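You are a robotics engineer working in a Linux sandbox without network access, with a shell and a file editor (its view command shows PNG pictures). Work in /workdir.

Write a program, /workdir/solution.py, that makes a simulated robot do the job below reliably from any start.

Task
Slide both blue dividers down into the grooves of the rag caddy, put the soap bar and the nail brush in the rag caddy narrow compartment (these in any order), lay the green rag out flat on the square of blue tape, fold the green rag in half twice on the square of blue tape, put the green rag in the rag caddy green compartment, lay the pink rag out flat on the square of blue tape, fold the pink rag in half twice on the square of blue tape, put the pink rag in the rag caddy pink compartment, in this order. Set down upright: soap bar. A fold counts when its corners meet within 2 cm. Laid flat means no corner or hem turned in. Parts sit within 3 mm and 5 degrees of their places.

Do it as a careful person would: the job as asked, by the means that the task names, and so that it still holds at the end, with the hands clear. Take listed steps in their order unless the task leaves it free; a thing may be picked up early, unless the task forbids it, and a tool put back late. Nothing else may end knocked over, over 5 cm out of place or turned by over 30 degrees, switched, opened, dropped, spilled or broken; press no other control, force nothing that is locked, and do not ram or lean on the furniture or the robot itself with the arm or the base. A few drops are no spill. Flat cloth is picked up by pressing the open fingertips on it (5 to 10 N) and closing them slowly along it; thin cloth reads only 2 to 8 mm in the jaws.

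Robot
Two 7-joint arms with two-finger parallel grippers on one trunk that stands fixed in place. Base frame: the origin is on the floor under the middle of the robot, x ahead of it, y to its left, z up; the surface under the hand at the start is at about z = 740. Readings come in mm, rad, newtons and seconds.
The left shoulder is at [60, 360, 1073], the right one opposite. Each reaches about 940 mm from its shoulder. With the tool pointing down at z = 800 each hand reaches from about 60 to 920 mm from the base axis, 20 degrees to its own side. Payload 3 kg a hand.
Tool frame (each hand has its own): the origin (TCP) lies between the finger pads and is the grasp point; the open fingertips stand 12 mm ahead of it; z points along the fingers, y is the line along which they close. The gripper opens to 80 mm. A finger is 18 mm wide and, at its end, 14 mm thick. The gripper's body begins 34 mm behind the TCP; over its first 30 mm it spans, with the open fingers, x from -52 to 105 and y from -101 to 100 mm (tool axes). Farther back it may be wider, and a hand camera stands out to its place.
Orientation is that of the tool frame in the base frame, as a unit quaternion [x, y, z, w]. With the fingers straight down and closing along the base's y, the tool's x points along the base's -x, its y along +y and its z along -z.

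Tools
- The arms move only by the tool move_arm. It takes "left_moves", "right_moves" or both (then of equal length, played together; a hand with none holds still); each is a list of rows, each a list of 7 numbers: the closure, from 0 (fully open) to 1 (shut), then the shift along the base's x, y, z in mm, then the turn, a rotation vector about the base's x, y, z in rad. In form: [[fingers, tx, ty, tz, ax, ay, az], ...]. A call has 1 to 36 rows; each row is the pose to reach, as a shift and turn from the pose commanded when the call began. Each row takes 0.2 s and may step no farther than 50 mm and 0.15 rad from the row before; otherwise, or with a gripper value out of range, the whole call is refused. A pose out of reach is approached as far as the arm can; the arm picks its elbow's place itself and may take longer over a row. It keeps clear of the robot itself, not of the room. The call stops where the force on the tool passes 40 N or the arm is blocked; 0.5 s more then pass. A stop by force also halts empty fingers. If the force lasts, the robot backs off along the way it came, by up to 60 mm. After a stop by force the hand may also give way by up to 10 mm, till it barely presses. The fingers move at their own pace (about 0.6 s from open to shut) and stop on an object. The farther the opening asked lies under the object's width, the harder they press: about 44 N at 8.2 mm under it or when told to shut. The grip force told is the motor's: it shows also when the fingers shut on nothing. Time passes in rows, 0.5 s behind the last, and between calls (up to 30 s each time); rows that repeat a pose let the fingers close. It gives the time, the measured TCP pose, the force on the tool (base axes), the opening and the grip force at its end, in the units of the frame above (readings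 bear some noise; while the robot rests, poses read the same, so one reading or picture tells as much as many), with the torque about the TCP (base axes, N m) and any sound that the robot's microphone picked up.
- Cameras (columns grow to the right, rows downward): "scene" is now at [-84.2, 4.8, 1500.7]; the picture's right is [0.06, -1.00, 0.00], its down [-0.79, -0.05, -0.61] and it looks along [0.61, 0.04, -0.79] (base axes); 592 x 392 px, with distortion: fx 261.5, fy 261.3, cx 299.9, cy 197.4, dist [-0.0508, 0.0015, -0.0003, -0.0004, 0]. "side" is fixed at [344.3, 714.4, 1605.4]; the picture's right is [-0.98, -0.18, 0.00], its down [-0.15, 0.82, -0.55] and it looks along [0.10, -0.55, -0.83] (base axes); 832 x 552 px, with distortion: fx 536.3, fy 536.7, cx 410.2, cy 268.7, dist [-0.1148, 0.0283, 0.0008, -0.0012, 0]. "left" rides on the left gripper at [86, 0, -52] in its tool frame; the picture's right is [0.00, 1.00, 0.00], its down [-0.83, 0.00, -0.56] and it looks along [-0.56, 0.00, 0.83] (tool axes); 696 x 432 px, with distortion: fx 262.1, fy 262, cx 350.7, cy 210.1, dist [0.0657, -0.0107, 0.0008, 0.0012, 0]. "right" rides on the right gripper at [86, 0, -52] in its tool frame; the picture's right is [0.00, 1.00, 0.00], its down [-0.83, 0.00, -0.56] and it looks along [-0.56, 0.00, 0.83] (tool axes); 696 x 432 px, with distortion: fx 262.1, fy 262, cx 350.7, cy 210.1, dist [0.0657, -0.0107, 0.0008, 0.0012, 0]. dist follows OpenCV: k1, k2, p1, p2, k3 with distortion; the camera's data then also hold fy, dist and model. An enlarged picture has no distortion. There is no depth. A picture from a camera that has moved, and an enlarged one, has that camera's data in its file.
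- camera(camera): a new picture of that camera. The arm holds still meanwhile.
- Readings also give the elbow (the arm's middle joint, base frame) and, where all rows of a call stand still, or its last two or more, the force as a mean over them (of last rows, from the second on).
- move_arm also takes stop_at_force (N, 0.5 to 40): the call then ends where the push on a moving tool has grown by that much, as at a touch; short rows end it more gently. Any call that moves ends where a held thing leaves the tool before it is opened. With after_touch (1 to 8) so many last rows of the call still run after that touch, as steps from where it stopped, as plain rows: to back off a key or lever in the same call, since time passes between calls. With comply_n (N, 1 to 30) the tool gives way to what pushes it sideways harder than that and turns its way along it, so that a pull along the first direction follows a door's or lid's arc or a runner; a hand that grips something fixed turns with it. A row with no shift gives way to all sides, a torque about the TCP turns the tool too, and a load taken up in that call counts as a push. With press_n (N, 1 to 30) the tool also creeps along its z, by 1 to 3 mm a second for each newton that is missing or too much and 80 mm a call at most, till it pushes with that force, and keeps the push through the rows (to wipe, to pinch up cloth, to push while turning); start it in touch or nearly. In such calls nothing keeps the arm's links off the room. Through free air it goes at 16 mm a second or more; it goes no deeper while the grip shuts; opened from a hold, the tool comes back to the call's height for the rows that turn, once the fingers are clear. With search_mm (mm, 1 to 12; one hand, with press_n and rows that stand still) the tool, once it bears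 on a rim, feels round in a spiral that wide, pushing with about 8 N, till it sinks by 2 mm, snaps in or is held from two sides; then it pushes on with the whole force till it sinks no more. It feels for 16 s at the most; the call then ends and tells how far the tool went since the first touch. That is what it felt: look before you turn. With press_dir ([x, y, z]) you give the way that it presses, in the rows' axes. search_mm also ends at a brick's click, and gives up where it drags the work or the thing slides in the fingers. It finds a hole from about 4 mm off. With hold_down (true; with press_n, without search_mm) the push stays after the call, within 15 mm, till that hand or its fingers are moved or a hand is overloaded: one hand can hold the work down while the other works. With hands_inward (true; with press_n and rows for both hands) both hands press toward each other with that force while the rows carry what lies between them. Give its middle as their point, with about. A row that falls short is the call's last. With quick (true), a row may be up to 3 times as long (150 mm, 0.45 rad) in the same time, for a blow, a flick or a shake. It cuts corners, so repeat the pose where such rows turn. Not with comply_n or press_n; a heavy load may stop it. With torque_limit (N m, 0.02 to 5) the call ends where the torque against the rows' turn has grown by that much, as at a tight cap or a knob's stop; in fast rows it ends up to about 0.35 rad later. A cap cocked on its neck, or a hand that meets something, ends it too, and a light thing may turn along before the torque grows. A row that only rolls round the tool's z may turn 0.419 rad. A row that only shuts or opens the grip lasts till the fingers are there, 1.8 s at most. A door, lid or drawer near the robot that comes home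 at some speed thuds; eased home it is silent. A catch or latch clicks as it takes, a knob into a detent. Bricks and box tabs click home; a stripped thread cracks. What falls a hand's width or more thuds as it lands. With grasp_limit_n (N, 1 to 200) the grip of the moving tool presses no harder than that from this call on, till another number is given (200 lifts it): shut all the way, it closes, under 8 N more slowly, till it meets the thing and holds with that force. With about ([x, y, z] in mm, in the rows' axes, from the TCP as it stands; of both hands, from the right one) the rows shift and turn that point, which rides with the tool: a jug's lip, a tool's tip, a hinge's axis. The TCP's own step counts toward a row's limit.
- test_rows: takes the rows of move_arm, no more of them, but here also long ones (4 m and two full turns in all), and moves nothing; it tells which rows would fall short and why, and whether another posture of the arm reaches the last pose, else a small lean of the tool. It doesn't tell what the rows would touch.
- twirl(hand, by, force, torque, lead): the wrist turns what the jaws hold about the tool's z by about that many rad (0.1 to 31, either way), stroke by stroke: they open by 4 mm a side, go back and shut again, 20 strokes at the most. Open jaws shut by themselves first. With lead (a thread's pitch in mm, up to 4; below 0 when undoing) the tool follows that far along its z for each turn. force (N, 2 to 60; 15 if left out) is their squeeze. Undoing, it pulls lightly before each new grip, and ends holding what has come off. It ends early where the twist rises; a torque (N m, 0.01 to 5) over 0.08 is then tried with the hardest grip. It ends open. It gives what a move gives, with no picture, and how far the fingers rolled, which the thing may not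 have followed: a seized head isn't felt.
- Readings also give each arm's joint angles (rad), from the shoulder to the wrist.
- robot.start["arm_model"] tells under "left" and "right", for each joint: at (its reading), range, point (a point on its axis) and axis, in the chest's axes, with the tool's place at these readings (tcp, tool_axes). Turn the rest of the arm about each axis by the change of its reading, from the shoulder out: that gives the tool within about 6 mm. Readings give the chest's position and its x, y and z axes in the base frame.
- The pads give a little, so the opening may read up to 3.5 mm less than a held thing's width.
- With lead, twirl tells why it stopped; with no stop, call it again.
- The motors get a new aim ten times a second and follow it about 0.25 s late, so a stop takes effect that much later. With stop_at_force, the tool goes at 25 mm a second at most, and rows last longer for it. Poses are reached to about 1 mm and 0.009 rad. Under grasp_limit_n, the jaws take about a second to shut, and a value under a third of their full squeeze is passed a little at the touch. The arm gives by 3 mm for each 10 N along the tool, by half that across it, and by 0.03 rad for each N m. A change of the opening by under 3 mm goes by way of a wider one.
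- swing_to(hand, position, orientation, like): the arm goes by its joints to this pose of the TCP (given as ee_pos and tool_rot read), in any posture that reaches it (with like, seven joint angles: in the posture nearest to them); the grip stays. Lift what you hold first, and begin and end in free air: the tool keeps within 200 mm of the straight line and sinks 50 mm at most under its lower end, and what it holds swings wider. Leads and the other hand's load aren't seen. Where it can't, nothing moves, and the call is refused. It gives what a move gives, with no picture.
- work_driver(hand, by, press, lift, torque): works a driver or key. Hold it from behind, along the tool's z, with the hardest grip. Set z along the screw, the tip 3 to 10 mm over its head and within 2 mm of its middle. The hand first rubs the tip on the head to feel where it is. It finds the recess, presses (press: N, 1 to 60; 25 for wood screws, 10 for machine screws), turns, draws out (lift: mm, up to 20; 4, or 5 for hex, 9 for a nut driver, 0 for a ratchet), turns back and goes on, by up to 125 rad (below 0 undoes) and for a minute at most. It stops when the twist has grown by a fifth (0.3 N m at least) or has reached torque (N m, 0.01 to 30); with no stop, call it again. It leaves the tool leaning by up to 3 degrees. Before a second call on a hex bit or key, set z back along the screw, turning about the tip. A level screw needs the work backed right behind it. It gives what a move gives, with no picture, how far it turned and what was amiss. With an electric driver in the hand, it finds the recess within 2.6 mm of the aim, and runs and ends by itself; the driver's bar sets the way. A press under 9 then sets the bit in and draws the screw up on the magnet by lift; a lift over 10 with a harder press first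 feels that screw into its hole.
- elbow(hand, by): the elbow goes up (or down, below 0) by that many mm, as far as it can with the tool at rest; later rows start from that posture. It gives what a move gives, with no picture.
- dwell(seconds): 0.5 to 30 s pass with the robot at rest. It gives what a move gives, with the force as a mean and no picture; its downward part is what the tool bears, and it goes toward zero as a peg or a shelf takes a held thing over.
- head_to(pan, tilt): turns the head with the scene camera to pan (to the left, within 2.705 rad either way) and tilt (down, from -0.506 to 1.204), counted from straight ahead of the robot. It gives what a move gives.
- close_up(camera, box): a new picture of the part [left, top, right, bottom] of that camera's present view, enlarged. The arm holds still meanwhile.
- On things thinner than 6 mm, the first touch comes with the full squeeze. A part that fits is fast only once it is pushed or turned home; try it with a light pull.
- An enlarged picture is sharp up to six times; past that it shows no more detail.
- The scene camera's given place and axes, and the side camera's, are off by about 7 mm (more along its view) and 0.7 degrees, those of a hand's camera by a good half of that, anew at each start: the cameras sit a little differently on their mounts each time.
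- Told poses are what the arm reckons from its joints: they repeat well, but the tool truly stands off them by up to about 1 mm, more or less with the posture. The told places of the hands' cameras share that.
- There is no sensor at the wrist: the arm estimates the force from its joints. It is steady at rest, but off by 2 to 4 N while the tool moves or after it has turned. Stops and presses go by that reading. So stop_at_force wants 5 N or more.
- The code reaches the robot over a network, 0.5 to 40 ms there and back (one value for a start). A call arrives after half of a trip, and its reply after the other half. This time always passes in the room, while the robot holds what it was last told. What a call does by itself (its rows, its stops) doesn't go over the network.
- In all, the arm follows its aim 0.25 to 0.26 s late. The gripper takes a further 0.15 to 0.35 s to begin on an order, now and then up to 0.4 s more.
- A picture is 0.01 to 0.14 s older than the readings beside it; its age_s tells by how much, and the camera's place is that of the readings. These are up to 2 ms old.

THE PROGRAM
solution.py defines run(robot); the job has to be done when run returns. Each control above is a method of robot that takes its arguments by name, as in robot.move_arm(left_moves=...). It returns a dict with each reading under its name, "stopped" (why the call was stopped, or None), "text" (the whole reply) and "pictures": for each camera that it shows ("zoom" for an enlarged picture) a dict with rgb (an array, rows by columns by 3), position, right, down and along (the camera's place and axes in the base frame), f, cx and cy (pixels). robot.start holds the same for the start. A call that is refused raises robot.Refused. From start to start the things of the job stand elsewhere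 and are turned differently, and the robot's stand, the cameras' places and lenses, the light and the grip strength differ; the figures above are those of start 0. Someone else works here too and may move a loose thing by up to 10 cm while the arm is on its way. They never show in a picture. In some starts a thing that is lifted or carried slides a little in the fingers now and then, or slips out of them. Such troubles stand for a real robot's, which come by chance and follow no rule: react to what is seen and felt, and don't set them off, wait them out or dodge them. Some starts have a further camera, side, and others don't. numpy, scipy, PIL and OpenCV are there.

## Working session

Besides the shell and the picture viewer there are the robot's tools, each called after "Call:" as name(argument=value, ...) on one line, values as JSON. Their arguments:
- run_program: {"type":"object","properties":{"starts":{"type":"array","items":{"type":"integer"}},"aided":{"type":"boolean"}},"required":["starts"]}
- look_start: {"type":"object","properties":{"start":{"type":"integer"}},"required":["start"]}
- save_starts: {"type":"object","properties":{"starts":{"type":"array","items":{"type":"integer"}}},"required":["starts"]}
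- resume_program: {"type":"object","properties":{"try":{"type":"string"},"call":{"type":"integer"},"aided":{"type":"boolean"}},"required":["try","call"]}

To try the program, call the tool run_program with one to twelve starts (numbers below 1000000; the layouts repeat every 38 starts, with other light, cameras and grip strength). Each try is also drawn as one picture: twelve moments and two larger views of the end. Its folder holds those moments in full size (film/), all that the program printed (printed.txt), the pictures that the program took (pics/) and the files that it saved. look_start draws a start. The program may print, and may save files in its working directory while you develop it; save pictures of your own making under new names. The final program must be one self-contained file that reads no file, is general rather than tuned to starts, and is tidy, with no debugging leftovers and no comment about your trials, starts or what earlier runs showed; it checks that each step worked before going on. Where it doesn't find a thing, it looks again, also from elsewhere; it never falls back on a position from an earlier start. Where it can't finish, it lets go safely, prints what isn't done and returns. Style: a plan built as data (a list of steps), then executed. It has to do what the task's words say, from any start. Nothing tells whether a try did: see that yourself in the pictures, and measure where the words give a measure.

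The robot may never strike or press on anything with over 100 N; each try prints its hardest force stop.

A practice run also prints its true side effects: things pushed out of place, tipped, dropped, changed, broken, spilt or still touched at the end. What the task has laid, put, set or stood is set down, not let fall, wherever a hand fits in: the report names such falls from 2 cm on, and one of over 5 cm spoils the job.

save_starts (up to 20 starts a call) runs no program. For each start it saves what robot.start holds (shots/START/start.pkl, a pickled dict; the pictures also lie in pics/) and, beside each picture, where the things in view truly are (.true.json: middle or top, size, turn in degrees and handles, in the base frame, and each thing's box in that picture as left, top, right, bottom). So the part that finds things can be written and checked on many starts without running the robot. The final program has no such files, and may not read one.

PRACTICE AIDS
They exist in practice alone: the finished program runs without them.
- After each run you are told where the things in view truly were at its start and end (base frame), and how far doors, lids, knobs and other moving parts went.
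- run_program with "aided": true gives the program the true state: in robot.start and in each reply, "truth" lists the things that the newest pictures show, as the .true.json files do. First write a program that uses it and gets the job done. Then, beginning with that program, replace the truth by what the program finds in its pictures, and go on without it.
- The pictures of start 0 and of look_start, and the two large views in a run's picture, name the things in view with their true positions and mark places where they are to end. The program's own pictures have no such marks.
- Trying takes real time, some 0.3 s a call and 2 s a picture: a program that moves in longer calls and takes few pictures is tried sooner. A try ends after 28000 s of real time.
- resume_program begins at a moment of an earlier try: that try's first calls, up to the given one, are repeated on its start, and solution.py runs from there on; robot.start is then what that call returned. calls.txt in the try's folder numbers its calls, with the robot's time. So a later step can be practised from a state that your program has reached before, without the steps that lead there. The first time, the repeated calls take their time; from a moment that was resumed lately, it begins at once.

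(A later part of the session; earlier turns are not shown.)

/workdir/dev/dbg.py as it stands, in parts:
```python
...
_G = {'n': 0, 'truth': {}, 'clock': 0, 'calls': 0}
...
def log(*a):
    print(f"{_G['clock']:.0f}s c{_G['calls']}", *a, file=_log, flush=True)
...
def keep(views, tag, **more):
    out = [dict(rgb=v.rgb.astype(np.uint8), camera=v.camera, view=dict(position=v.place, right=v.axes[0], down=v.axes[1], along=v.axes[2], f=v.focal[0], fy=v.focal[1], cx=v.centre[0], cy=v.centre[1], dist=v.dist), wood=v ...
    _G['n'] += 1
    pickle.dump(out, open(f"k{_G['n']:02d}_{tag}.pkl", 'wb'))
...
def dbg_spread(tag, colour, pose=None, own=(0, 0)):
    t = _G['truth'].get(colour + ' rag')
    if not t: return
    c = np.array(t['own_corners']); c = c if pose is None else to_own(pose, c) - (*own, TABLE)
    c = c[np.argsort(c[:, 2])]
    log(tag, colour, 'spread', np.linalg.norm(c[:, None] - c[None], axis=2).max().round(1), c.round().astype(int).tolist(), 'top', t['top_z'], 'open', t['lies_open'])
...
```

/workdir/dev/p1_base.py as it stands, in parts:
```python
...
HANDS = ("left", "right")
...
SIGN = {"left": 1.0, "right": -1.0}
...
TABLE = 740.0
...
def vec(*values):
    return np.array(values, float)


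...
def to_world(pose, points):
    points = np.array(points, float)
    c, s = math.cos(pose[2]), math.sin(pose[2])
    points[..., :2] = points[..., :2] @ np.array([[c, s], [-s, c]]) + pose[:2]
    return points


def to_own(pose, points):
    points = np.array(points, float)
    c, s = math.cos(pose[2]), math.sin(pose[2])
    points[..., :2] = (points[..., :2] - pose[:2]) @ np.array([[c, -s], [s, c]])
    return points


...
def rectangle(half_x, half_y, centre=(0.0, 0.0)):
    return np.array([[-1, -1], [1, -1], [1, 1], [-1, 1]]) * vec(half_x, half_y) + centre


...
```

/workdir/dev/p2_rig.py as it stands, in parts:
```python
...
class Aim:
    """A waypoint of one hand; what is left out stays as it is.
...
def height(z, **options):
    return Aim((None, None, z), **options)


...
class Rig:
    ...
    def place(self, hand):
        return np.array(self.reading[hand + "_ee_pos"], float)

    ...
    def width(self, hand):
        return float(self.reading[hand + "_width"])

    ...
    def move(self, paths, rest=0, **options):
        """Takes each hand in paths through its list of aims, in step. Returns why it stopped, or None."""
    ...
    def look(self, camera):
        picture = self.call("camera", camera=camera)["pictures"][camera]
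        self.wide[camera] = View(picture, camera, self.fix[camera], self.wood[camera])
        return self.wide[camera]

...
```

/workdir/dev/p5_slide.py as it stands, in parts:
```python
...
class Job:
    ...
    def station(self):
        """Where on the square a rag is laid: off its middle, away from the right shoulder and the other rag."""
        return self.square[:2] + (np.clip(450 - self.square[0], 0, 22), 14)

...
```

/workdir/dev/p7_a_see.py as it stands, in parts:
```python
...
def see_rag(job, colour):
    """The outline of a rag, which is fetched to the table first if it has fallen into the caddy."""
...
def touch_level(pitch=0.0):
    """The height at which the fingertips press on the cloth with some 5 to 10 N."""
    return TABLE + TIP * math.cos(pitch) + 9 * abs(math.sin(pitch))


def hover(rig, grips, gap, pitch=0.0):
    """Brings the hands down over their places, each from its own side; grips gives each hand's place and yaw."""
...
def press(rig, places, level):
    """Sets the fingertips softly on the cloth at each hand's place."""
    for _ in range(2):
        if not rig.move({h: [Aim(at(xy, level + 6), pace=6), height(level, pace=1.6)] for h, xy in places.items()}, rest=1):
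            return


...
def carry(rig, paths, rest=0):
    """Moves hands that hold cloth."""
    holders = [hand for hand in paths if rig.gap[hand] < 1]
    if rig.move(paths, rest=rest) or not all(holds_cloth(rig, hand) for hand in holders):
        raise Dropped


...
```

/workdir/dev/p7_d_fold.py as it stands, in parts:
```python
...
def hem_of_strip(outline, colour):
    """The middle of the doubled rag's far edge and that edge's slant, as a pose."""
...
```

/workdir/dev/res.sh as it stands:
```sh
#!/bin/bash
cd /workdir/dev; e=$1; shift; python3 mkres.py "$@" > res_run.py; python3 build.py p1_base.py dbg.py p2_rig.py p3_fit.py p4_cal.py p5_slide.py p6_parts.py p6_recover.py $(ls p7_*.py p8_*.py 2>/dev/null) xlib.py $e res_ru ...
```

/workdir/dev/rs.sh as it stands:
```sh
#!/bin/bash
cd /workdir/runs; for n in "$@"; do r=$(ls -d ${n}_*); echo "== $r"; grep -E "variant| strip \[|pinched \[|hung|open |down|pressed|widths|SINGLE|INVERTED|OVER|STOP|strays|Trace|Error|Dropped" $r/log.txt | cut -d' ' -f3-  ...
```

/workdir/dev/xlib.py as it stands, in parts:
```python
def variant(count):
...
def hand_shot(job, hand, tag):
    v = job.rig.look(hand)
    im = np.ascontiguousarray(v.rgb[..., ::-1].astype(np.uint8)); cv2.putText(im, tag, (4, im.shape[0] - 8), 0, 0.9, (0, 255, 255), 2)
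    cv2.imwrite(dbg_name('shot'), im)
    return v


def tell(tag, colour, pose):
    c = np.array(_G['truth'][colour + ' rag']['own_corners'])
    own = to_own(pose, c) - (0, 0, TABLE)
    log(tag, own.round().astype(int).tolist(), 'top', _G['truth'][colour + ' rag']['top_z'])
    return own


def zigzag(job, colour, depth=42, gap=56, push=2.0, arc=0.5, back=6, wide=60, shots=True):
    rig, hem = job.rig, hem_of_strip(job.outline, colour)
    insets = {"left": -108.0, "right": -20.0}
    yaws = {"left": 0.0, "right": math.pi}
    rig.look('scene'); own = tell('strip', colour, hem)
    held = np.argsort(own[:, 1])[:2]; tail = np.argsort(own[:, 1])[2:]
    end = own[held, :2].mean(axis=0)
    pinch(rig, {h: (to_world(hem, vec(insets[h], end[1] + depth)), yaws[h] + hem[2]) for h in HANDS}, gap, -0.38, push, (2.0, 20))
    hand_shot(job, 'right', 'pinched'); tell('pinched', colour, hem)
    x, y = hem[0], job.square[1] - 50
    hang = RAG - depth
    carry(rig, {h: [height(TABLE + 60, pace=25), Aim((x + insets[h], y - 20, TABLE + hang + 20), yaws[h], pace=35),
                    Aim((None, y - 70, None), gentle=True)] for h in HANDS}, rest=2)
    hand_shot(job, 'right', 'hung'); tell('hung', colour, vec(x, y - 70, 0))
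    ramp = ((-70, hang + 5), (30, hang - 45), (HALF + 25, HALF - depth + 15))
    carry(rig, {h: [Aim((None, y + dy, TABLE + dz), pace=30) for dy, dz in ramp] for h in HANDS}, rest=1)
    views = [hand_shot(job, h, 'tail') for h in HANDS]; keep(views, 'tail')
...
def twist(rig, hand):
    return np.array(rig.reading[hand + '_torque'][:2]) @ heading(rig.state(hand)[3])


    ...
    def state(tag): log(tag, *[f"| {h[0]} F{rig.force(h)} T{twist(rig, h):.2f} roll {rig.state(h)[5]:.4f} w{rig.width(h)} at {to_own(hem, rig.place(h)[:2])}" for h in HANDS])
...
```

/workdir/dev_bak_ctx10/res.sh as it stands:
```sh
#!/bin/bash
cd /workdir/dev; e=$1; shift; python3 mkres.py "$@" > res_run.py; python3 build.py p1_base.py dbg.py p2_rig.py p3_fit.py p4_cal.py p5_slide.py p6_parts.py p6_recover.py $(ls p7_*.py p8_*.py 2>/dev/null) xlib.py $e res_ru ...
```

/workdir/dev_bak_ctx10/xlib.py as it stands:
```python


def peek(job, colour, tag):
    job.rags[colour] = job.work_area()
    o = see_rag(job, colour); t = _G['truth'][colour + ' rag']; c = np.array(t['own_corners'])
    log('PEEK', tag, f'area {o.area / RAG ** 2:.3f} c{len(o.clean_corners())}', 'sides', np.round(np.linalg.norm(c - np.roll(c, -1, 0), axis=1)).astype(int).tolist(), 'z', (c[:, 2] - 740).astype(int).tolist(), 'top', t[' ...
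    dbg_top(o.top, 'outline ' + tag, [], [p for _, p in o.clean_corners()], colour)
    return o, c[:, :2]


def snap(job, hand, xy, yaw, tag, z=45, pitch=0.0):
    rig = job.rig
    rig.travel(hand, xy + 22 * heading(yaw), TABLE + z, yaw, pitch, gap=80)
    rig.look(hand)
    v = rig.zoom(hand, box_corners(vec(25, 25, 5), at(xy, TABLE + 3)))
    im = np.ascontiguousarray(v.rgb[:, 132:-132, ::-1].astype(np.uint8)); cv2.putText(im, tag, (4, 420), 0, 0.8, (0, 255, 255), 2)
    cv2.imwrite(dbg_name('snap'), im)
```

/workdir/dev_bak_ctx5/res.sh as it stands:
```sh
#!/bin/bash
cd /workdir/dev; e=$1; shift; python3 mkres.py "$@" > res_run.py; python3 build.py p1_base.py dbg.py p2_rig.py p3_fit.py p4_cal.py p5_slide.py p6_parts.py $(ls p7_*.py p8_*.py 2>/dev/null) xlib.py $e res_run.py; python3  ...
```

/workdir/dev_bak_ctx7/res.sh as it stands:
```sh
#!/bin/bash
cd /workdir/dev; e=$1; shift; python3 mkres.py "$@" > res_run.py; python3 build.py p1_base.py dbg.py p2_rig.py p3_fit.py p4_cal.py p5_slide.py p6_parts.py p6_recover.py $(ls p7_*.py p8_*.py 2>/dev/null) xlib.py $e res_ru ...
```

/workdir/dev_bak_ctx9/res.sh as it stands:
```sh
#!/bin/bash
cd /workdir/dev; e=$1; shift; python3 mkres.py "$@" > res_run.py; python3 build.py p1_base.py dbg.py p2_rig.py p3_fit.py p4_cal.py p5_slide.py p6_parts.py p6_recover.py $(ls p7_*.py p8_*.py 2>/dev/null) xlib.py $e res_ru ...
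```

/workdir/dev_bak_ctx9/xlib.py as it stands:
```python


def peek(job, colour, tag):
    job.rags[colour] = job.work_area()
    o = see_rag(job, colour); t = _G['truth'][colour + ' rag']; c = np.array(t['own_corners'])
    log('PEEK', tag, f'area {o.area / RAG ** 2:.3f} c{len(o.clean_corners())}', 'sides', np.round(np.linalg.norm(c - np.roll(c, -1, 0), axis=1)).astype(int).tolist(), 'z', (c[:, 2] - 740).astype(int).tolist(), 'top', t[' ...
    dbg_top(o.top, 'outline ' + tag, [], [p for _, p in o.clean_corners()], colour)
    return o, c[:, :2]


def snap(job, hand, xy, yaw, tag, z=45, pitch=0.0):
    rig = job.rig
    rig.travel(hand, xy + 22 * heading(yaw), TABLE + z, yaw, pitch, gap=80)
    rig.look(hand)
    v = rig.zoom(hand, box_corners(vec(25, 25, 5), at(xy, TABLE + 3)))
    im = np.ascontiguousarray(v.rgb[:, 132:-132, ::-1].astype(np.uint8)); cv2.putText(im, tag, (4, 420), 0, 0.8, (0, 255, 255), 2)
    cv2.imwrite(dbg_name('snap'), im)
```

View /tmp/m.png

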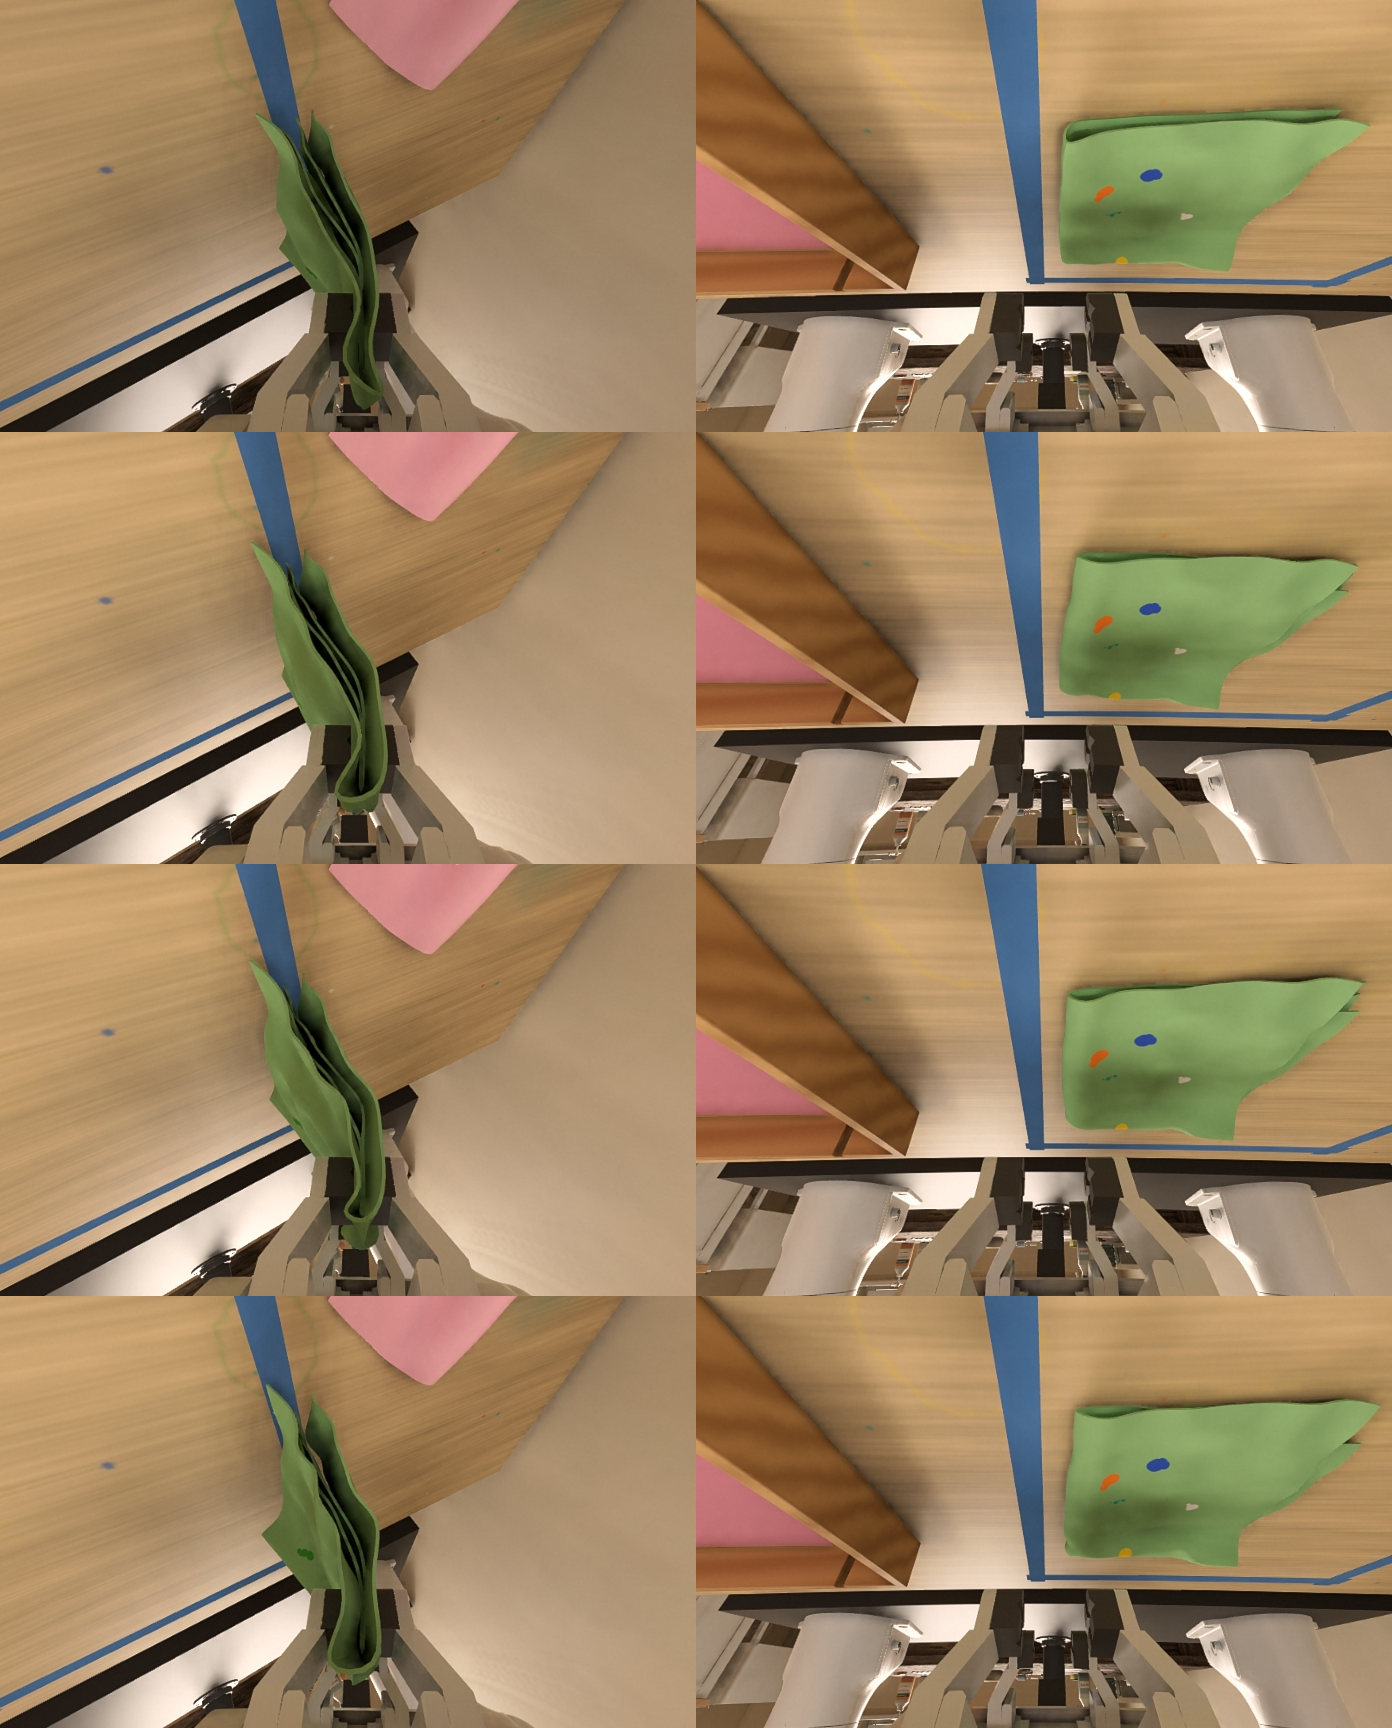

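```bash
cd /workdir/dev; cat >> xlib.py <<'E'


def pinch5(job, colour, push=3.5, off=0, insets=(-114.0, -24.0), gain=0.04, half=28, rise=3, seed=(32, 32)):
    rig, hem = job.rig, hem_of_strip(job.outline, colour)
    insets = dict(zip(HANDS, insets))
    yaws = {"left": 0.0, "right": math.pi}
    grips = {h: (to_world(hem, vec(insets[h], off)), yaws[h] + hem[2]) for h in HANDS}
    level = touch_level(-0.38)
    def bear(hands, push):
        press(rig, {h: grips[h][0] for h in hands}, level - push)
        rig.move({h: [Aim(roll=rig.state(h)[5] + gain * twist(rig, h))] for h in hands}, rest=1)
    hover(rig, grips, seed[0] if seed else 80, -0.38)
    if seed:
        bear(HANDS, 2.5)
        rig.move({h: [Aim(gap=0)] for h in HANDS}); log('widths seed', [rig.width(h) for h in HANDS])
        rig.move({h: [Aim(gap=seed[1])] for h in HANDS})
        rig.move({h: [height(level + 14, pace=8), Aim(gap=80)] for h in HANDS}, rest=2)
    bear(HANDS, push)
    rig.move({h: [Aim(gap=half)] for h in HANDS})
    rig.move({h: [height(rig.place(h)[2] + push + rise, pace=3), Aim()] for h in HANDS})
    rig.move({h: [Aim(gap=0)] for h in HANDS}); log('widths', [rig.width(h) for h in HANDS])
    views = [rig.look(h) for h in HANDS]; keep(views, 'pinched', truth=_G['truth'][colour + ' rag']['own_corners']); tell('pinched', colour, hem)
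    y = job.square[1] - 15
    carry(rig, {h: [height(TABLE + 60, pace=25), height(TABLE + 142, pace=35),
                    Aim((hem[0] + insets[h], y - 130, None), yaws[h], roll=0, pace=30)] for h in HANDS}, rest=2)
    return vec(hem[0], y, 0), insets


def ab(tag, colour, pose):
    own = to_own(pose, np.array(_G['truth'][colour + ' rag']['own_corners'])) - (0, 0, TABLE)
    log(tag, own.round().astype(int).tolist(), 'a-b', (own[:2].mean(axis=0) - own[2:].mean(axis=0)).round(1))


def trial(job, colour, pose, insets, rolls, side=0.0, tilt=0.0, back=True, pictures=True):
    rig = job.rig
    x, y = pose[:2]
    rolls = dict(zip(HANDS, rolls))
    def aim(h, dy, dz, **more):
        return Aim((x + insets[h] + side * dy, y + dy, TABLE + dz - SIGN[h] * tilt / 2), roll=-SIGN[h] * rolls[h], **more)
    carry(rig, {h: [aim(h, -130, 142, pace=25, rows=3)] for h in HANDS}, rest=3)
    views = [rig.look(h) for h in HANDS[1 - pictures:]]; keep(views, 'hung', truth=_G['truth'][colour + ' rag']['own_corners'], tcp=[rig.state(h) for h in HANDS])
    ab(f'hung {list(rolls.values())} side {side} tilt {tilt}', colour, pose + (-130 * side, -130, 0))
    ramp = ((-130, 124), (20, 92), (55, 76))
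    carry(rig, {h: [aim(h, *p, pace=25) for p in ramp] for h in HANDS})
    views = [rig.look('right')]; keep(views, 'down', truth=_G['truth'][colour + ' rag']['own_corners'], tcp=[rig.state(h) for h in HANDS])
    ab('   down', colour, pose)
    if back:
        carry(rig, {h: [aim(h, *p, pace=35) for p in ((10, 105), (-40, 142))] for h in HANDS})
    else:
        carry(rig, {h: [aim(h, *p, pace=25) for p in ((80, 64), (125, 34))] for h in HANDS})
        rig.move({h: [Aim(gap=24)] for h in HANDS})
        rig.move({h: [Aim((None, y + 165, TABLE + 55), pace=12), height(TABLE + 90, roll=0, pace=20)] for h in HANDS})
        rig.look('right'); ab('open ', colour, pose); dbg_spread('INVERTED', colour)
E
cat > x2.py <<'E'

def exp(job, tag):
    colour = 'green'
    job.rags[colour] = rectangle(90, 150, job.station()); job.outline = see_rag(job, colour)
    pose, insets = pinch5(job, colour)
    for rolls, side, tilt in (((0.5, 0.5), 0, 0), ((0.0, 0.0), 0, 0), ((0.5, 0.0), 0, 0), ((0.0, 0.5), 0, 0), ((0.25, 0.25), 0.3, 0), ((0.25, 0.25), -0.3, 0), ((0.25, 0.25), 0, 14), ((-0.25, -0.25), 0, 0)):
        trial(job, colour, pose, insets, rolls, side, tilt, pictures=rolls[0] == rolls[1] != 0.25)
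    trial(job, colour, pose, insets, (0.5, 0.5), back=False)
E
./res.sh x2.py 045:2:174
```

```text
3157 lines
```

Call:
resume_program(try="045_start2", call=174, aided=true)

```text
start 2: the program ran to its end; ended at 370 s after 15 calls; force stops 0; side effects: rag green is still touched; picture: runs/093_start2/film.png
truly, at the start (base frame, mm): rag caddy middle [420.0, 228.0, 760.0], turned 179.0 degrees; divider middle [660.0, -221.0, 769.0], turned 40.0 degrees; divider middle [631.0, -188.0, 769.0], turned 40.0 degrees; soap bar middle [747.0, -119.0, 764.0], turned 130.0 degrees; rag caddy narrow compartment top [417.0, 54.0, 746.0], turned 179.0 degrees; nail brush middle [796.0, -77.0, 764.0], turned 130.0 degrees; green rag middle [353.0, -435.0, 758.0], its own corners [[291.0, -530.0, 741.0], [336.0, -447.0, 741.0], [355.0, -308.0, 741.0], [341.0, -489.0, 771.0]], 27% lying open; square of blue tape top [440.0, -140.0, 740.0], turned -90.0 degrees; rag caddy green compartment top [422.0, 337.0, 746.0], turned 179.0 degrees; pink rag middle [575.0, -434.0, 759.0], its own corners [[623.0, -445.0, 741.0], [584.0, -342.0, 750.0], [528.0, -341.0, 741.0], [549.0, -554.0, 741.0]], 34% lying open; rag caddy pink compartment top [419.0, 163.0, 746.0], turned 179.0 degrees; divider board middle [695.0, -163.0, 750.0], turned 40.0 degrees
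truly, at the end (base frame, mm): rag caddy middle [459.0, 327.0, 760.0], turned 179.0 degrees; divider middle [799.0, -360.0, 769.0], turned 41.0 degrees; divider middle [771.0, -327.0, 769.0], turned 41.0 degrees; soap bar middle [887.0, -258.0, 764.0], turned 131.0 degrees; rag caddy narrow compartment top [457.0, 154.0, 746.0], turned 179.0 degrees; nail brush middle [935.0, -216.0, 764.0], turned 131.0 degrees; green rag middle [434.0, -130.0, 746.0], its own corners [[490.0, -23.0, 747.0], [485.0, -22.0, 746.0], [493.0, -232.0, 741.0], [497.0, -230.0, 749.0]], 38% lying open; square of blue tape top [440.0, -140.0, 740.0], turned -90.0 degrees; rag caddy green compartment top [460.0, 436.0, 746.0], turned 179.0 degrees; pink rag middle [575.0, -434.0, 759.0], its own corners [[623.0, -445.0, 741.0], [584.0, -342.0, 750.0], [528.0, -341.0, 741.0], [549.0, -554.0, 741.0]], 34% lying open; rag caddy pink compartment top [458.0, 263.0, 746.0], turned 179.0 degrees; divider board middle [835.0, -302.0, 750.0], turned 41.0 degrees
CRASH
```

```bash
cd /workdir/dev; ./rs.sh 093
```

```text
== 093_start2
widths seed [2.1,5.5]
widths [3.4,6.8]
Traceback (most recent call last):
got multiple values for keyword argument 'truth'
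```

```bash
cd /workdir/dev; grep -n "def keep" -A2 dbg.py | cut -c180-420; sed -i "s/truth=_G\['truth'\]\[colour + ' rag'\]\['own_corners'\]/corners=_G['truth'][colour + ' rag']['own_corners']/g" xlib.py; ./res.sh x2.py 045:2:174
```

```text
tre[0], cy=v.centre[1], dist=v.dist), wood=v.wood, truth=dict(_G['truth']), **more) for v in views]

3157 lines
```

Call:
resume_program(try="045_start2", call=174, aided=true)

```text
start 2: the program ran to its end; ended at 441 s after 68 calls; force stops 0; side effects: none; picture: runs/094_start2/film.png
truly, at the start (base frame, mm): rag caddy middle [420.0, 228.0, 760.0], turned 179.0 degrees; divider middle [660.0, -221.0, 769.0], turned 40.0 degrees; divider middle [631.0, -188.0, 769.0], turned 40.0 degrees; soap bar middle [747.0, -119.0, 764.0], turned 130.0 degrees; rag caddy narrow compartment top [417.0, 54.0, 746.0], turned 179.0 degrees; nail brush middle [796.0, -77.0, 764.0], turned 130.0 degrees; green rag middle [353.0, -435.0, 758.0], its own corners [[291.0, -530.0, 741.0], [336.0, -447.0, 741.0], [355.0, -308.0, 741.0], [341.0, -489.0, 771.0]], 27% lying open; square of blue tape top [440.0, -140.0, 740.0], turned -90.0 degrees; rag caddy green compartment top [422.0, 337.0, 746.0], turned 179.0 degrees; pink rag middle [575.0, -434.0, 759.0], its own corners [[623.0, -445.0, 741.0], [584.0, -342.0, 750.0], [528.0, -341.0, 741.0], [549.0, -554.0, 741.0]], 34% lying open; rag caddy pink compartment top [419.0, 163.0, 746.0], turned 179.0 degrees; divider board middle [695.0, -163.0, 750.0], turned 40.0 degrees
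truly, at the end (base frame, mm): rag caddy middle [459.0, 327.0, 760.0], turned 179.0 degrees; divider middle [799.0, -360.0, 769.0], turned 41.0 degrees; divider middle [771.0, -327.0, 769.0], turned 41.0 degrees; soap bar middle [887.0, -258.0, 764.0], turned 131.0 degrees; rag caddy narrow compartment top [457.0, 154.0, 746.0], turned 179.0 degrees; nail brush middle [935.0, -216.0, 764.0], turned 131.0 degrees; green rag middle [436.0, -67.0, 744.0], its own corners [[496.0, -132.0, 741.0], [488.0, -138.0, 741.0], [486.0, -138.0, 745.0], [504.0, -126.0, 749.0]], 27% lying open; square of blue tape top [440.0, -140.0, 740.0], turned -90.0 degrees; rag caddy green compartment top [460.0, 436.0, 746.0], turned 179.0 degrees; pink rag middle [575.0, -434.0, 759.0], its own corners [[623.0, -445.0, 741.0], [584.0, -342.0, 750.0], [528.0, -341.0, 741.0], [549.0, -554.0, 741.0]], 34% lying open; rag caddy pink compartment top [458.0, 263.0, 746.0], turned 179.0 degrees
```

```bash
cd /workdir/dev; ./rs.sh 094
```

```text
== 094_start2
widths seed [2.1,5.3]
widths [4.4,7.2]
pinched [[1,102,8],[-6,103,6],[-14,-103,1],[-3,-95,9]] top 773.0
hung [0.5,0.5] side 0 tilt 0 [[-4,3,24],[-14,3,22],[-17,-10,21],[0,-19,38]] a-b [-0.5 17.5 -6.5]
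   down [[-5,-19,1],[-13,-25,1],[-13,-26,3],[4,-12,8]] a-b [-4.5 -3.  -4.5]
hung [0.0,0.0] side 0 tilt 0 [[-2,23,26],[-12,24,21],[-15,11,19],[1,-1,34]] a-b [ 0.  18.5 -3. ]
   down [[-8,-8,1],[-16,-17,1],[-15,-19,2],[3,-7,7]] a-b [-6.   0.5 -3.5]
hung [0.5,0.0] side 0 tilt 0 [[-4,19,25],[-17,15,20],[-19,1,18],[-2,-7,33]] a-b [ 0. 20. -3.]
   down [[2,-6,1],[-7,-15,1],[-8,-17,3],[7,-3,8]] a-b [-2.  -0.5 -4.5]
hung [0.0,0.5] side 0 tilt 0 [[-4,1,23],[-12,1,21],[-14,-13,21],[2,-23,38]] a-b [-2.  19.  -7.5]
   down [[-12,-18,1],[-18,-24,1],[-18,-25,3],[1,-12,8]] a-b [-6.5 -2.5 -4.5]
hung [0.25,0.25] side 0.3 tilt 0 [[-4,9,23],[-13,9,20],[-15,-3,20],[2,-12,36]] a-b [-2.  16.5 -6.5]
   down [[8,-15,1],[1,-22,1],[1,-23,3],[19,-11,8]] a-b [-5.5 -1.5 -4.5]
hung [0.25,0.25] side -0.3 tilt 0 [[-4,6,23],[-12,5,20],[-14,-7,20],[2,-17,36]] a-b [-2.  17.5 -6.5]
   down [[-20,-11,1],[-26,-18,1],[-28,-20,4],[-12,-7,8]] a-b [-3. -1. -5.]
hung [0.25,0.25] side 0 tilt 14 [[3,3,33],[0,4,29],[-2,-7,28],[13,-16,47]] a-b [-4.  15.  -6.5]
   down [[4,-6,1],[-7,-20,1],[-5,-21,2],[10,-9,10]] a-b [-4.  2. -5.]
hung [-0.25,-0.25] side 0 tilt 0 [[-5,8,25],[-15,7,20],[-16,-6,20],[1,-15,36]] a-b [-2.5 18.  -5.5]
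   down [[-7,-3,1],[-16,-12,1],[-15,-15,2],[3,-2,7]] a-b [-5.5  1.  -3.5]
hung [0.5,0.5] side 0.0 tilt 0.0 [[1,-1,25],[-10,-3,21],[-13,-15,22],[3,-24,39]] a-b [ 0.5 17.5 -7.5]
   down [[-3,-19,1],[-10,-26,1],[-12,-26,4],[5,-13,8]] a-b [-3. -3. -5.]
open  [[-8,22,1],[-16,16,1],[-18,16,5],[0,28,9]] a-b [-3. -3. -6.]
INVERTED green spread 22.0 [[496,-132,741],[488,-138,741],[486,-138,745],[504,-126,749]] top 771.0 open 0.27
```

```bash
cd /workdir/dev
python3 - <<'E'
s=open('xlib.py').read()
s=s.replace("""        rig.move({h: [Aim(gap=0)] for h in HANDS}); log('widths seed', [rig.width(h) for h in HANDS])
        rig.move({h: [Aim(gap=seed[1])] for h in HANDS})
        rig.move({h: [height(level + 14, pace=8), Aim(gap=80)] for h in HANDS}, rest=2)
    bear(HANDS, push)
    rig.move({h: [Aim(gap=half)] for h in HANDS})
""","""        rig.move({h: [Aim(gap=seed[1])] for h in HANDS}); log('widths seed', [rig.width(h) for h in HANDS]); hand_shot(job, 'right', 'seed')
        rig.move({h: [Aim(gap=seed[2])] for h in HANDS})
        rig.move({h: [height(level + 14, pace=8), Aim(gap=gap)] for h in HANDS}, rest=2)
        hand_shot(job, 'right', 'seeded'); tell('open seeded', colour, hem)
    bear(HANDS, push)
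    rig.move({h: [Aim(gap=half)] for h in HANDS}); hand_shot(job, 'right', 'half')
""").replace("half=28, rise=3, seed=(32, 32)):","half=28, rise=3, seed=(40, 16, 40), gap=80):")
s=s.replace("views = [rig.look(h) for h in HANDS]; keep(views, 'pinched', corners=_G['truth'][colour + ' rag']['own_corners']); tell","hand_shot(job, 'right', 'pinched'); tell")
s+='''

def finish(job, colour, pose, insets, roll=0.3):
    rig, y = job.rig, pose[1]
    hand_shot(job, 'right', 'hung'); ab('hung', colour, pose + (0, -130, 0))
    carry(rig, {h: [Aim((None, y + dy, TABLE + dz), roll=-SIGN[h] * roll, pace=25) for dy, dz in ((-120, 124), (20, 92), (80, 64), (125, 34))] for h in HANDS})
    rig.move({h: [Aim(gap=24)] for h in HANDS})
    rig.move({h: [Aim((None, y + 165, TABLE + 55), pace=12), height(TABLE + 90, roll=0, pace=20)] for h in HANDS})
    hand_shot(job, 'right', 'open'); ab('open ', colour, pose); dbg_spread('INVERTED', colour)
'''
open('xlib.py','w').write(s)
E
cat > x2.py <<'E'

def exp(job, tag):
    colour = 'green'
    options = [dict(off=0), dict(off=-3), dict(off=3)][variant(3)]
    log('variant', options)
    job.rags[colour] = rectangle(90, 150, job.station()); job.outline = see_rag(job, colour)
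    finish(job, colour, *pinch5(job, colour, **options))
E
echo 0 > counter; ./res.sh x2.py 045:2:174
```

```text
3166 lines
```

Call:
resume_program(try="045_start2", call=174, aided=true)

```text
start 2: the program ran to its end; ended at 376 s after 23 calls; force stops 0; side effects: none; picture: runs/095_start2/film.png
truly, at the start (base frame, mm): rag caddy middle [420.0, 228.0, 760.0], turned 179.0 degrees; divider middle [660.0, -221.0, 769.0], turned 40.0 degrees; divider middle [631.0, -188.0, 769.0], turned 40.0 degrees; soap bar middle [747.0, -119.0, 764.0], turned 130.0 degrees; rag caddy narrow compartment top [417.0, 54.0, 746.0], turned 179.0 degrees; nail brush middle [796.0, -77.0, 764.0], turned 130.0 degrees; green rag middle [353.0, -435.0, 758.0], its own corners [[291.0, -530.0, 741.0], [336.0, -447.0, 741.0], [355.0, -308.0, 741.0], [341.0, -489.0, 771.0]], 27% lying open; square of blue tape top [440.0, -140.0, 740.0], turned -90.0 degrees; rag caddy green compartment top [422.0, 337.0, 746.0], turned 179.0 degrees; pink rag middle [575.0, -434.0, 759.0], its own corners [[623.0, -445.0, 741.0], [584.0, -342.0, 750.0], [528.0, -341.0, 741.0], [549.0, -554.0, 741.0]], 34% lying open; rag caddy pink compartment top [419.0, 163.0, 746.0], turned 179.0 degrees; divider board middle [695.0, -163.0, 750.0], turned 40.0 degrees
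truly, at the end (base frame, mm): rag caddy middle [459.0, 327.0, 760.0], turned 179.0 degrees; divider middle [799.0, -360.0, 769.0], turned 41.0 degrees; divider middle [771.0, -327.0, 769.0], turned 41.0 degrees; soap bar middle [887.0, -258.0, 764.0], turned 131.0 degrees; rag caddy narrow compartment top [457.0, 154.0, 746.0], turned 179.0 degrees; nail brush middle [935.0, -216.0, 764.0], turned 131.0 degrees; green rag middle [439.0, -60.0, 745.0], its own corners [[508.0, -112.0, 741.0], [501.0, -117.0, 741.0], [502.0, -123.0, 743.0], [506.0, -121.0, 753.0]], 26% lying open; square of blue tape top [440.0, -140.0, 740.0], turned -90.0 degrees; rag caddy green compartment top [460.0, 436.0, 746.0], turned 179.0 degrees; pink rag middle [575.0, -434.0, 759.0], its own corners [[623.0, -445.0, 741.0], [584.0, -342.0, 750.0], [528.0, -341.0, 741.0], [549.0, -554.0, 741.0]], 34% lying open; rag caddy pink compartment top [458.0, 263.0, 746.0], turned 179.0 degrees
```

Call:
resume_program(try="045_start2", call=174, aided=true)

```text
start 2: the program ran to its end; ended at 374 s after 23 calls; force stops 0; side effects: none; picture: runs/096_start2/film.png
truly, at the start (base frame, mm): rag caddy middle [420.0, 228.0, 760.0], turned 179.0 degrees; divider middle [660.0, -221.0, 769.0], turned 40.0 degrees; divider middle [631.0, -188.0, 769.0], turned 40.0 degrees; soap bar middle [747.0, -119.0, 764.0], turned 130.0 degrees; rag caddy narrow compartment top [417.0, 54.0, 746.0], turned 179.0 degrees; nail brush middle [796.0, -77.0, 764.0], turned 130.0 degrees; green rag middle [353.0, -435.0, 758.0], its own corners [[291.0, -530.0, 741.0], [336.0, -447.0, 741.0], [355.0, -308.0, 741.0], [341.0, -489.0, 771.0]], 27% lying open; square of blue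 tape top [440.0, -140.0, 740.0], turned -90.0 degrees; rag caddy green compartment top [422.0, 337.0, 746.0], turned 179.0 degrees; pink rag middle [575.0, -434.0, 759.0], its own corners [[623.0, -445.0, 741.0], [584.0, -342.0, 750.0], [528.0, -341.0, 741.0], [549.0, -554.0, 741.0]], 34% lying open; rag caddy pink compartment top [419.0, 163.0, 746.0], turned 179.0 degrees; divider board middle [695.0, -163.0, 750.0], turned 40.0 degrees
truly, at the end (base frame, mm): rag caddy middle [459.0, 327.0, 760.0], turned 179.0 degrees; divider middle [799.0, -360.0, 769.0], turned 41.0 degrees; divider middle [771.0, -327.0, 769.0], turned 41.0 degrees; soap bar middle [887.0, -258.0, 764.0], turned 131.0 degrees; rag caddy narrow compartment top [457.0, 154.0, 746.0], turned 179.0 degrees; nail brush middle [935.0, -216.0, 764.0], turned 131.0 degrees; green rag middle [435.0, -68.0, 745.0], its own corners [[500.0, -132.0, 741.0], [495.0, -135.0, 741.0], [484.0, -137.0, 746.0], [502.0, -123.0, 750.0]], 27% lying open; square of blue tape top [440.0, -140.0, 740.0], turned -90.0 degrees; rag caddy green compartment top [460.0, 436.0, 746.0], turned 179.0 degrees; pink rag middle [575.0, -434.0, 759.0], its own corners [[623.0, -445.0, 741.0], [584.0, -342.0, 750.0], [528.0, -341.0, 741.0], [549.0, -554.0, 741.0]], 34% lying open; rag caddy pink compartment top [458.0, 263.0, 746.0], turned 179.0 degrees
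```

```bash
cd /workdir/dev; ./rs.sh 095 096; cat t_s.py
```

```text
== 095_start2
variant {'off': 0}
widths seed [15.0,15.2]
open seeded [[0,131,8],[-7,132,5],[-9,-129,1],[-2,-130,8]] top 762.0
widths [4.0,4.6]
pinched [[9,90,8],[2,91,5],[-7,-93,1],[-2,-92,8]] top 777.0
hung [[2,5,34],[-8,4,32],[-8,-14,31],[-2,-20,35]] a-b [ 2.  21.5  0. ]
open  [[4,42,1],[-3,37,1],[-2,31,3],[2,33,13]] a-b [ 0.5  7.5 -7. ]
INVERTED green spread 15.1 [[508,-112,741],[501,-117,741],[502,-123,743],[506,-121,753]] top 769.0 open 0.26
== 096_start2
variant {'off': -3}
widths seed [15.0,18.4]
open seeded [[1,132,8],[-7,133,5],[-9,-128,1],[-3,-128,7]] top 762.0
widths [7.4,7.4]
pinched [[3,99,8],[-4,101,5],[-9,-103,1],[0,-95,8]] top 771.0
hung [[-6,4,19],[-16,2,19],[-25,-7,19],[-9,-13,34]] a-b [ 6.  13.  -7.5]
open  [[-4,22,1],[-9,19,1],[-20,17,6],[-2,31,10]] a-b [ 4.5 -3.5 -7. ]
INVERTED green spread 23.2 [[500,-132,741],[495,-135,741],[484,-137,746],[502,-123,750]] top 771.0 open 0.27
import glob,cv2,numpy as np,re,sys
w=int(sys.argv[1]); rows=[]
for r in sys.argv[2:]:
    fs=sorted(glob.glob(f'/workdir/runs/{r}_start*/d*_shot.jpg'),key=lambda f:int(re.search(r'/d(\d+)_',f)[1]))
    ims=[]
    for f in fs:
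        im=cv2.imread(f)
        if im.shape[1]==696:
            lab=im[-36:,:200].copy(); im=np.ascontiguousarray(im[::-1,::-1][:330,100:600]); im[-36:,:200]=lab
        ims.append(cv2.resize(im,(w,int(w*0.66)),interpolation=cv2.INTER_AREA))
    rows.append(np.hstack(ims))
W=max(r.shape[1] for r in rows)
cv2.imwrite('/tmp/m.png',np.vstack([np.pad(r,((0,0),(0,W-r.shape[1]),(0,0))) for r in rows]))
```

```bash
cd /workdir/dev; python3 - <<'E'
import glob,cv2,numpy as np,re
rows=[]
for r in ('095','096'):
    fs=sorted(glob.glob(f'/workdir/runs/{r}_start*/d*_shot.jpg'))[:4]
    rows.append(np.hstack([cv2.imread(f)[::-1,::-1][:300,150:540] for f in fs]))
cv2.imwrite('/tmp/m.png',np.vstack(rows))
E
```

```text
(no output)
```

View /tmp/m.png

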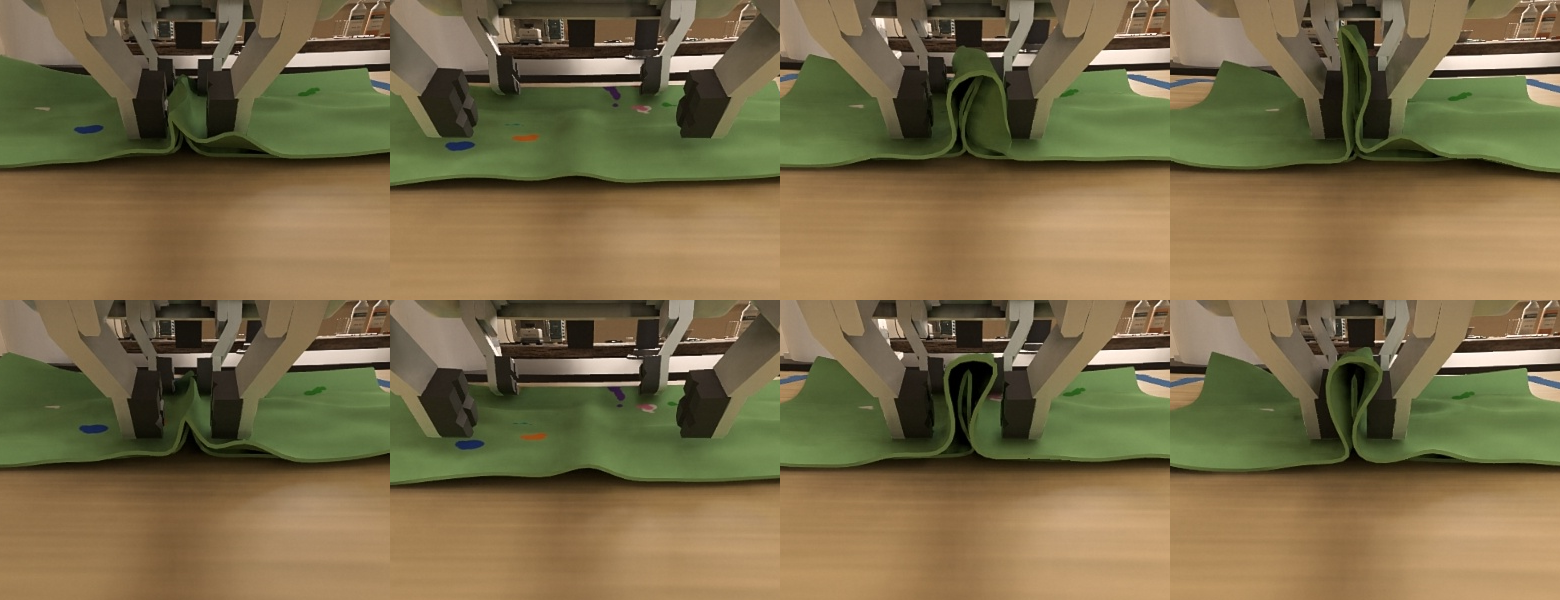

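```bash
cd /workdir/dev; cat > x2.py <<'E'

def exp(job, tag):
    colour = 'green'
    options = [dict(off=-3), dict(off=3), dict(off=0)][variant(3)]
    log('variant', options)
    job.rags[colour] = rectangle(90, 150, job.station()); job.outline = see_rag(job, colour)
    finish(job, colour, *pinch5(job, colour, gap=66, half=17, rise=2, **options))
E
echo 0 > counter; ./res.sh x2.py 045:2:174
```

```text
3166 lines
```

Call:
resume_program(try="045_start2", call=174, aided=true)

```text
start 2: the program ran to its end; ended at 378 s after 23 calls; force stops 0; side effects: none; picture: runs/097_start2/film.png
truly, at the start (base frame, mm): rag caddy middle [420.0, 228.0, 760.0], turned 179.0 degrees; divider middle [660.0, -221.0, 769.0], turned 40.0 degrees; divider middle [631.0, -188.0, 769.0], turned 40.0 degrees; soap bar middle [747.0, -119.0, 764.0], turned 130.0 degrees; rag caddy narrow compartment top [417.0, 54.0, 746.0], turned 179.0 degrees; nail brush middle [796.0, -77.0, 764.0], turned 130.0 degrees; green rag middle [353.0, -435.0, 758.0], its own corners [[291.0, -530.0, 741.0], [336.0, -447.0, 741.0], [355.0, -308.0, 741.0], [341.0, -489.0, 771.0]], 27% lying open; square of blue tape top [440.0, -140.0, 740.0], turned -90.0 degrees; rag caddy green compartment top [422.0, 337.0, 746.0], turned 179.0 degrees; pink rag middle [575.0, -434.0, 759.0], its own corners [[623.0, -445.0, 741.0], [584.0, -342.0, 750.0], [528.0, -341.0, 741.0], [549.0, -554.0, 741.0]], 34% lying open; rag caddy pink compartment top [419.0, 163.0, 746.0], turned 179.0 degrees; divider board middle [695.0, -163.0, 750.0], turned 40.0 degrees
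truly, at the end (base frame, mm): rag caddy middle [459.0, 327.0, 760.0], turned 179.0 degrees; divider middle [799.0, -360.0, 769.0], turned 41.0 degrees; divider middle [771.0, -327.0, 769.0], turned 41.0 degrees; soap bar middle [887.0, -258.0, 764.0], turned 131.0 degrees; rag caddy narrow compartment top [457.0, 154.0, 746.0], turned 179.0 degrees; nail brush middle [935.0, -216.0, 764.0], turned 131.0 degrees; green rag middle [433.0, -63.0, 747.0], its own corners [[492.0, -123.0, 741.0], [485.0, -130.0, 741.0], [480.0, -136.0, 742.0], [488.0, -138.0, 752.0]], 26% lying open; square of blue tape top [440.0, -140.0, 740.0], turned -90.0 degrees; rag caddy green compartment top [460.0, 436.0, 746.0], turned 179.0 degrees; pink rag middle [575.0, -434.0, 759.0], its own corners [[623.0, -445.0, 741.0], [584.0, -342.0, 750.0], [528.0, -341.0, 741.0], [549.0, -554.0, 741.0]], 34% lying open; rag caddy pink compartment top [458.0, 263.0, 746.0], turned 179.0 degrees
```

Call:
resume_program(try="045_start2", call=174, aided=true)

```text
start 2: the program ran to its end; ended at 378 s after 23 calls; force stops 0; side effects: none; picture: runs/098_start2/film.png
truly, at the start (base frame, mm): rag caddy middle [420.0, 228.0, 760.0], turned 179.0 degrees; divider middle [660.0, -221.0, 769.0], turned 40.0 degrees; divider middle [631.0, -188.0, 769.0], turned 40.0 degrees; soap bar middle [747.0, -119.0, 764.0], turned 130.0 degrees; rag caddy narrow compartment top [417.0, 54.0, 746.0], turned 179.0 degrees; nail brush middle [796.0, -77.0, 764.0], turned 130.0 degrees; green rag middle [353.0, -435.0, 758.0], its own corners [[291.0, -530.0, 741.0], [336.0, -447.0, 741.0], [355.0, -308.0, 741.0], [341.0, -489.0, 771.0]], 27% lying open; square of blue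 tape top [440.0, -140.0, 740.0], turned -90.0 degrees; rag caddy green compartment top [422.0, 337.0, 746.0], turned 179.0 degrees; pink rag middle [575.0, -434.0, 759.0], its own corners [[623.0, -445.0, 741.0], [584.0, -342.0, 750.0], [528.0, -341.0, 741.0], [549.0, -554.0, 741.0]], 34% lying open; rag caddy pink compartment top [419.0, 163.0, 746.0], turned 179.0 degrees; divider board middle [695.0, -163.0, 750.0], turned 40.0 degrees
truly, at the end (base frame, mm): rag caddy middle [459.0, 327.0, 760.0], turned 179.0 degrees; divider middle [799.0, -360.0, 769.0], turned 41.0 degrees; divider middle [771.0, -327.0, 769.0], turned 41.0 degrees; soap bar middle [887.0, -258.0, 764.0], turned 131.0 degrees; rag caddy narrow compartment top [457.0, 154.0, 746.0], turned 179.0 degrees; nail brush middle [935.0, -216.0, 764.0], turned 131.0 degrees; green rag middle [434.0, -65.0, 748.0], its own corners [[496.0, -123.0, 741.0], [478.0, -132.0, 741.0], [485.0, -139.0, 741.0], [492.0, -138.0, 750.0]], 26% lying open; square of blue tape top [440.0, -140.0, 740.0], turned -90.0 degrees; rag caddy green compartment top [460.0, 436.0, 746.0], turned 179.0 degrees; pink rag middle [575.0, -434.0, 759.0], its own corners [[623.0, -445.0, 741.0], [584.0, -342.0, 750.0], [528.0, -341.0, 741.0], [549.0, -554.0, 741.0]], 34% lying open; rag caddy pink compartment top [458.0, 263.0, 746.0], turned 179.0 degrees
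```

```bash
cd /workdir/dev; ./rs.sh 097 098; cat > t_p.py <<'E'
import glob,cv2,numpy as np,re,sys
rows=[]
for r in sys.argv[1:]:
    fs=sorted(glob.glob(f'/workdir/runs/{r}_start*/d*_shot.jpg')); fs=[fs[0]]+fs[-4:-1]
    rows.append(np.hstack([cv2.imread(f)[::-1,::-1][:(300),190:500] for f in fs]))
cv2.imwrite('/tmp/m.png',np.vstack(rows))
E
python3 t_p.py 097 098
```

```text
== 097_start2
variant {'off': -3}
widths seed [14.4,14.8]
open seeded [[-2,132,8],[-9,133,5],[-10,-130,1],[-4,-130,7]] top 762.0
widths [4.2,4.6]
pinched [[-3,103,8],[-10,103,6],[-13,-105,1],[-10,-105,9]] top 771.0
hung [[-9,12,21],[-18,11,20],[-26,-26,22],[-21,-30,24]] a-b [10.  39.5 -2.5]
open  [[-12,31,1],[-19,24,1],[-24,18,2],[-16,16,12]] a-b [ 4.5 10.5 -6. ]
INVERTED green spread 19.0 [[492,-123,741],[485,-130,741],[480,-136,742],[488,-138,752]] top 770.0 open 0.26
== 098_start2
variant {'off': 3}
widths seed [14.8,18.4]
open seeded [[0,131,8],[-7,133,5],[-9,-130,1],[-3,-131,7]] top 763.0
widths [3.0,6.3]
pinched [[2,104,8],[-6,105,5],[-6,-102,1],[0,-101,8]] top 769.0
hung [[-9,15,23],[-22,16,20],[-28,-16,20],[-21,-30,24]] a-b [ 9.  38.5 -0.5]
open  [[-8,31,1],[-26,22,1],[-19,15,1],[-12,16,10]] a-b [-1.5 11.  -4.5]
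INVERTED green spread 20.1 [[496,-123,741],[478,-132,741],[485,-139,741],[492,-138,750]] top 772.0 open 0.26
```

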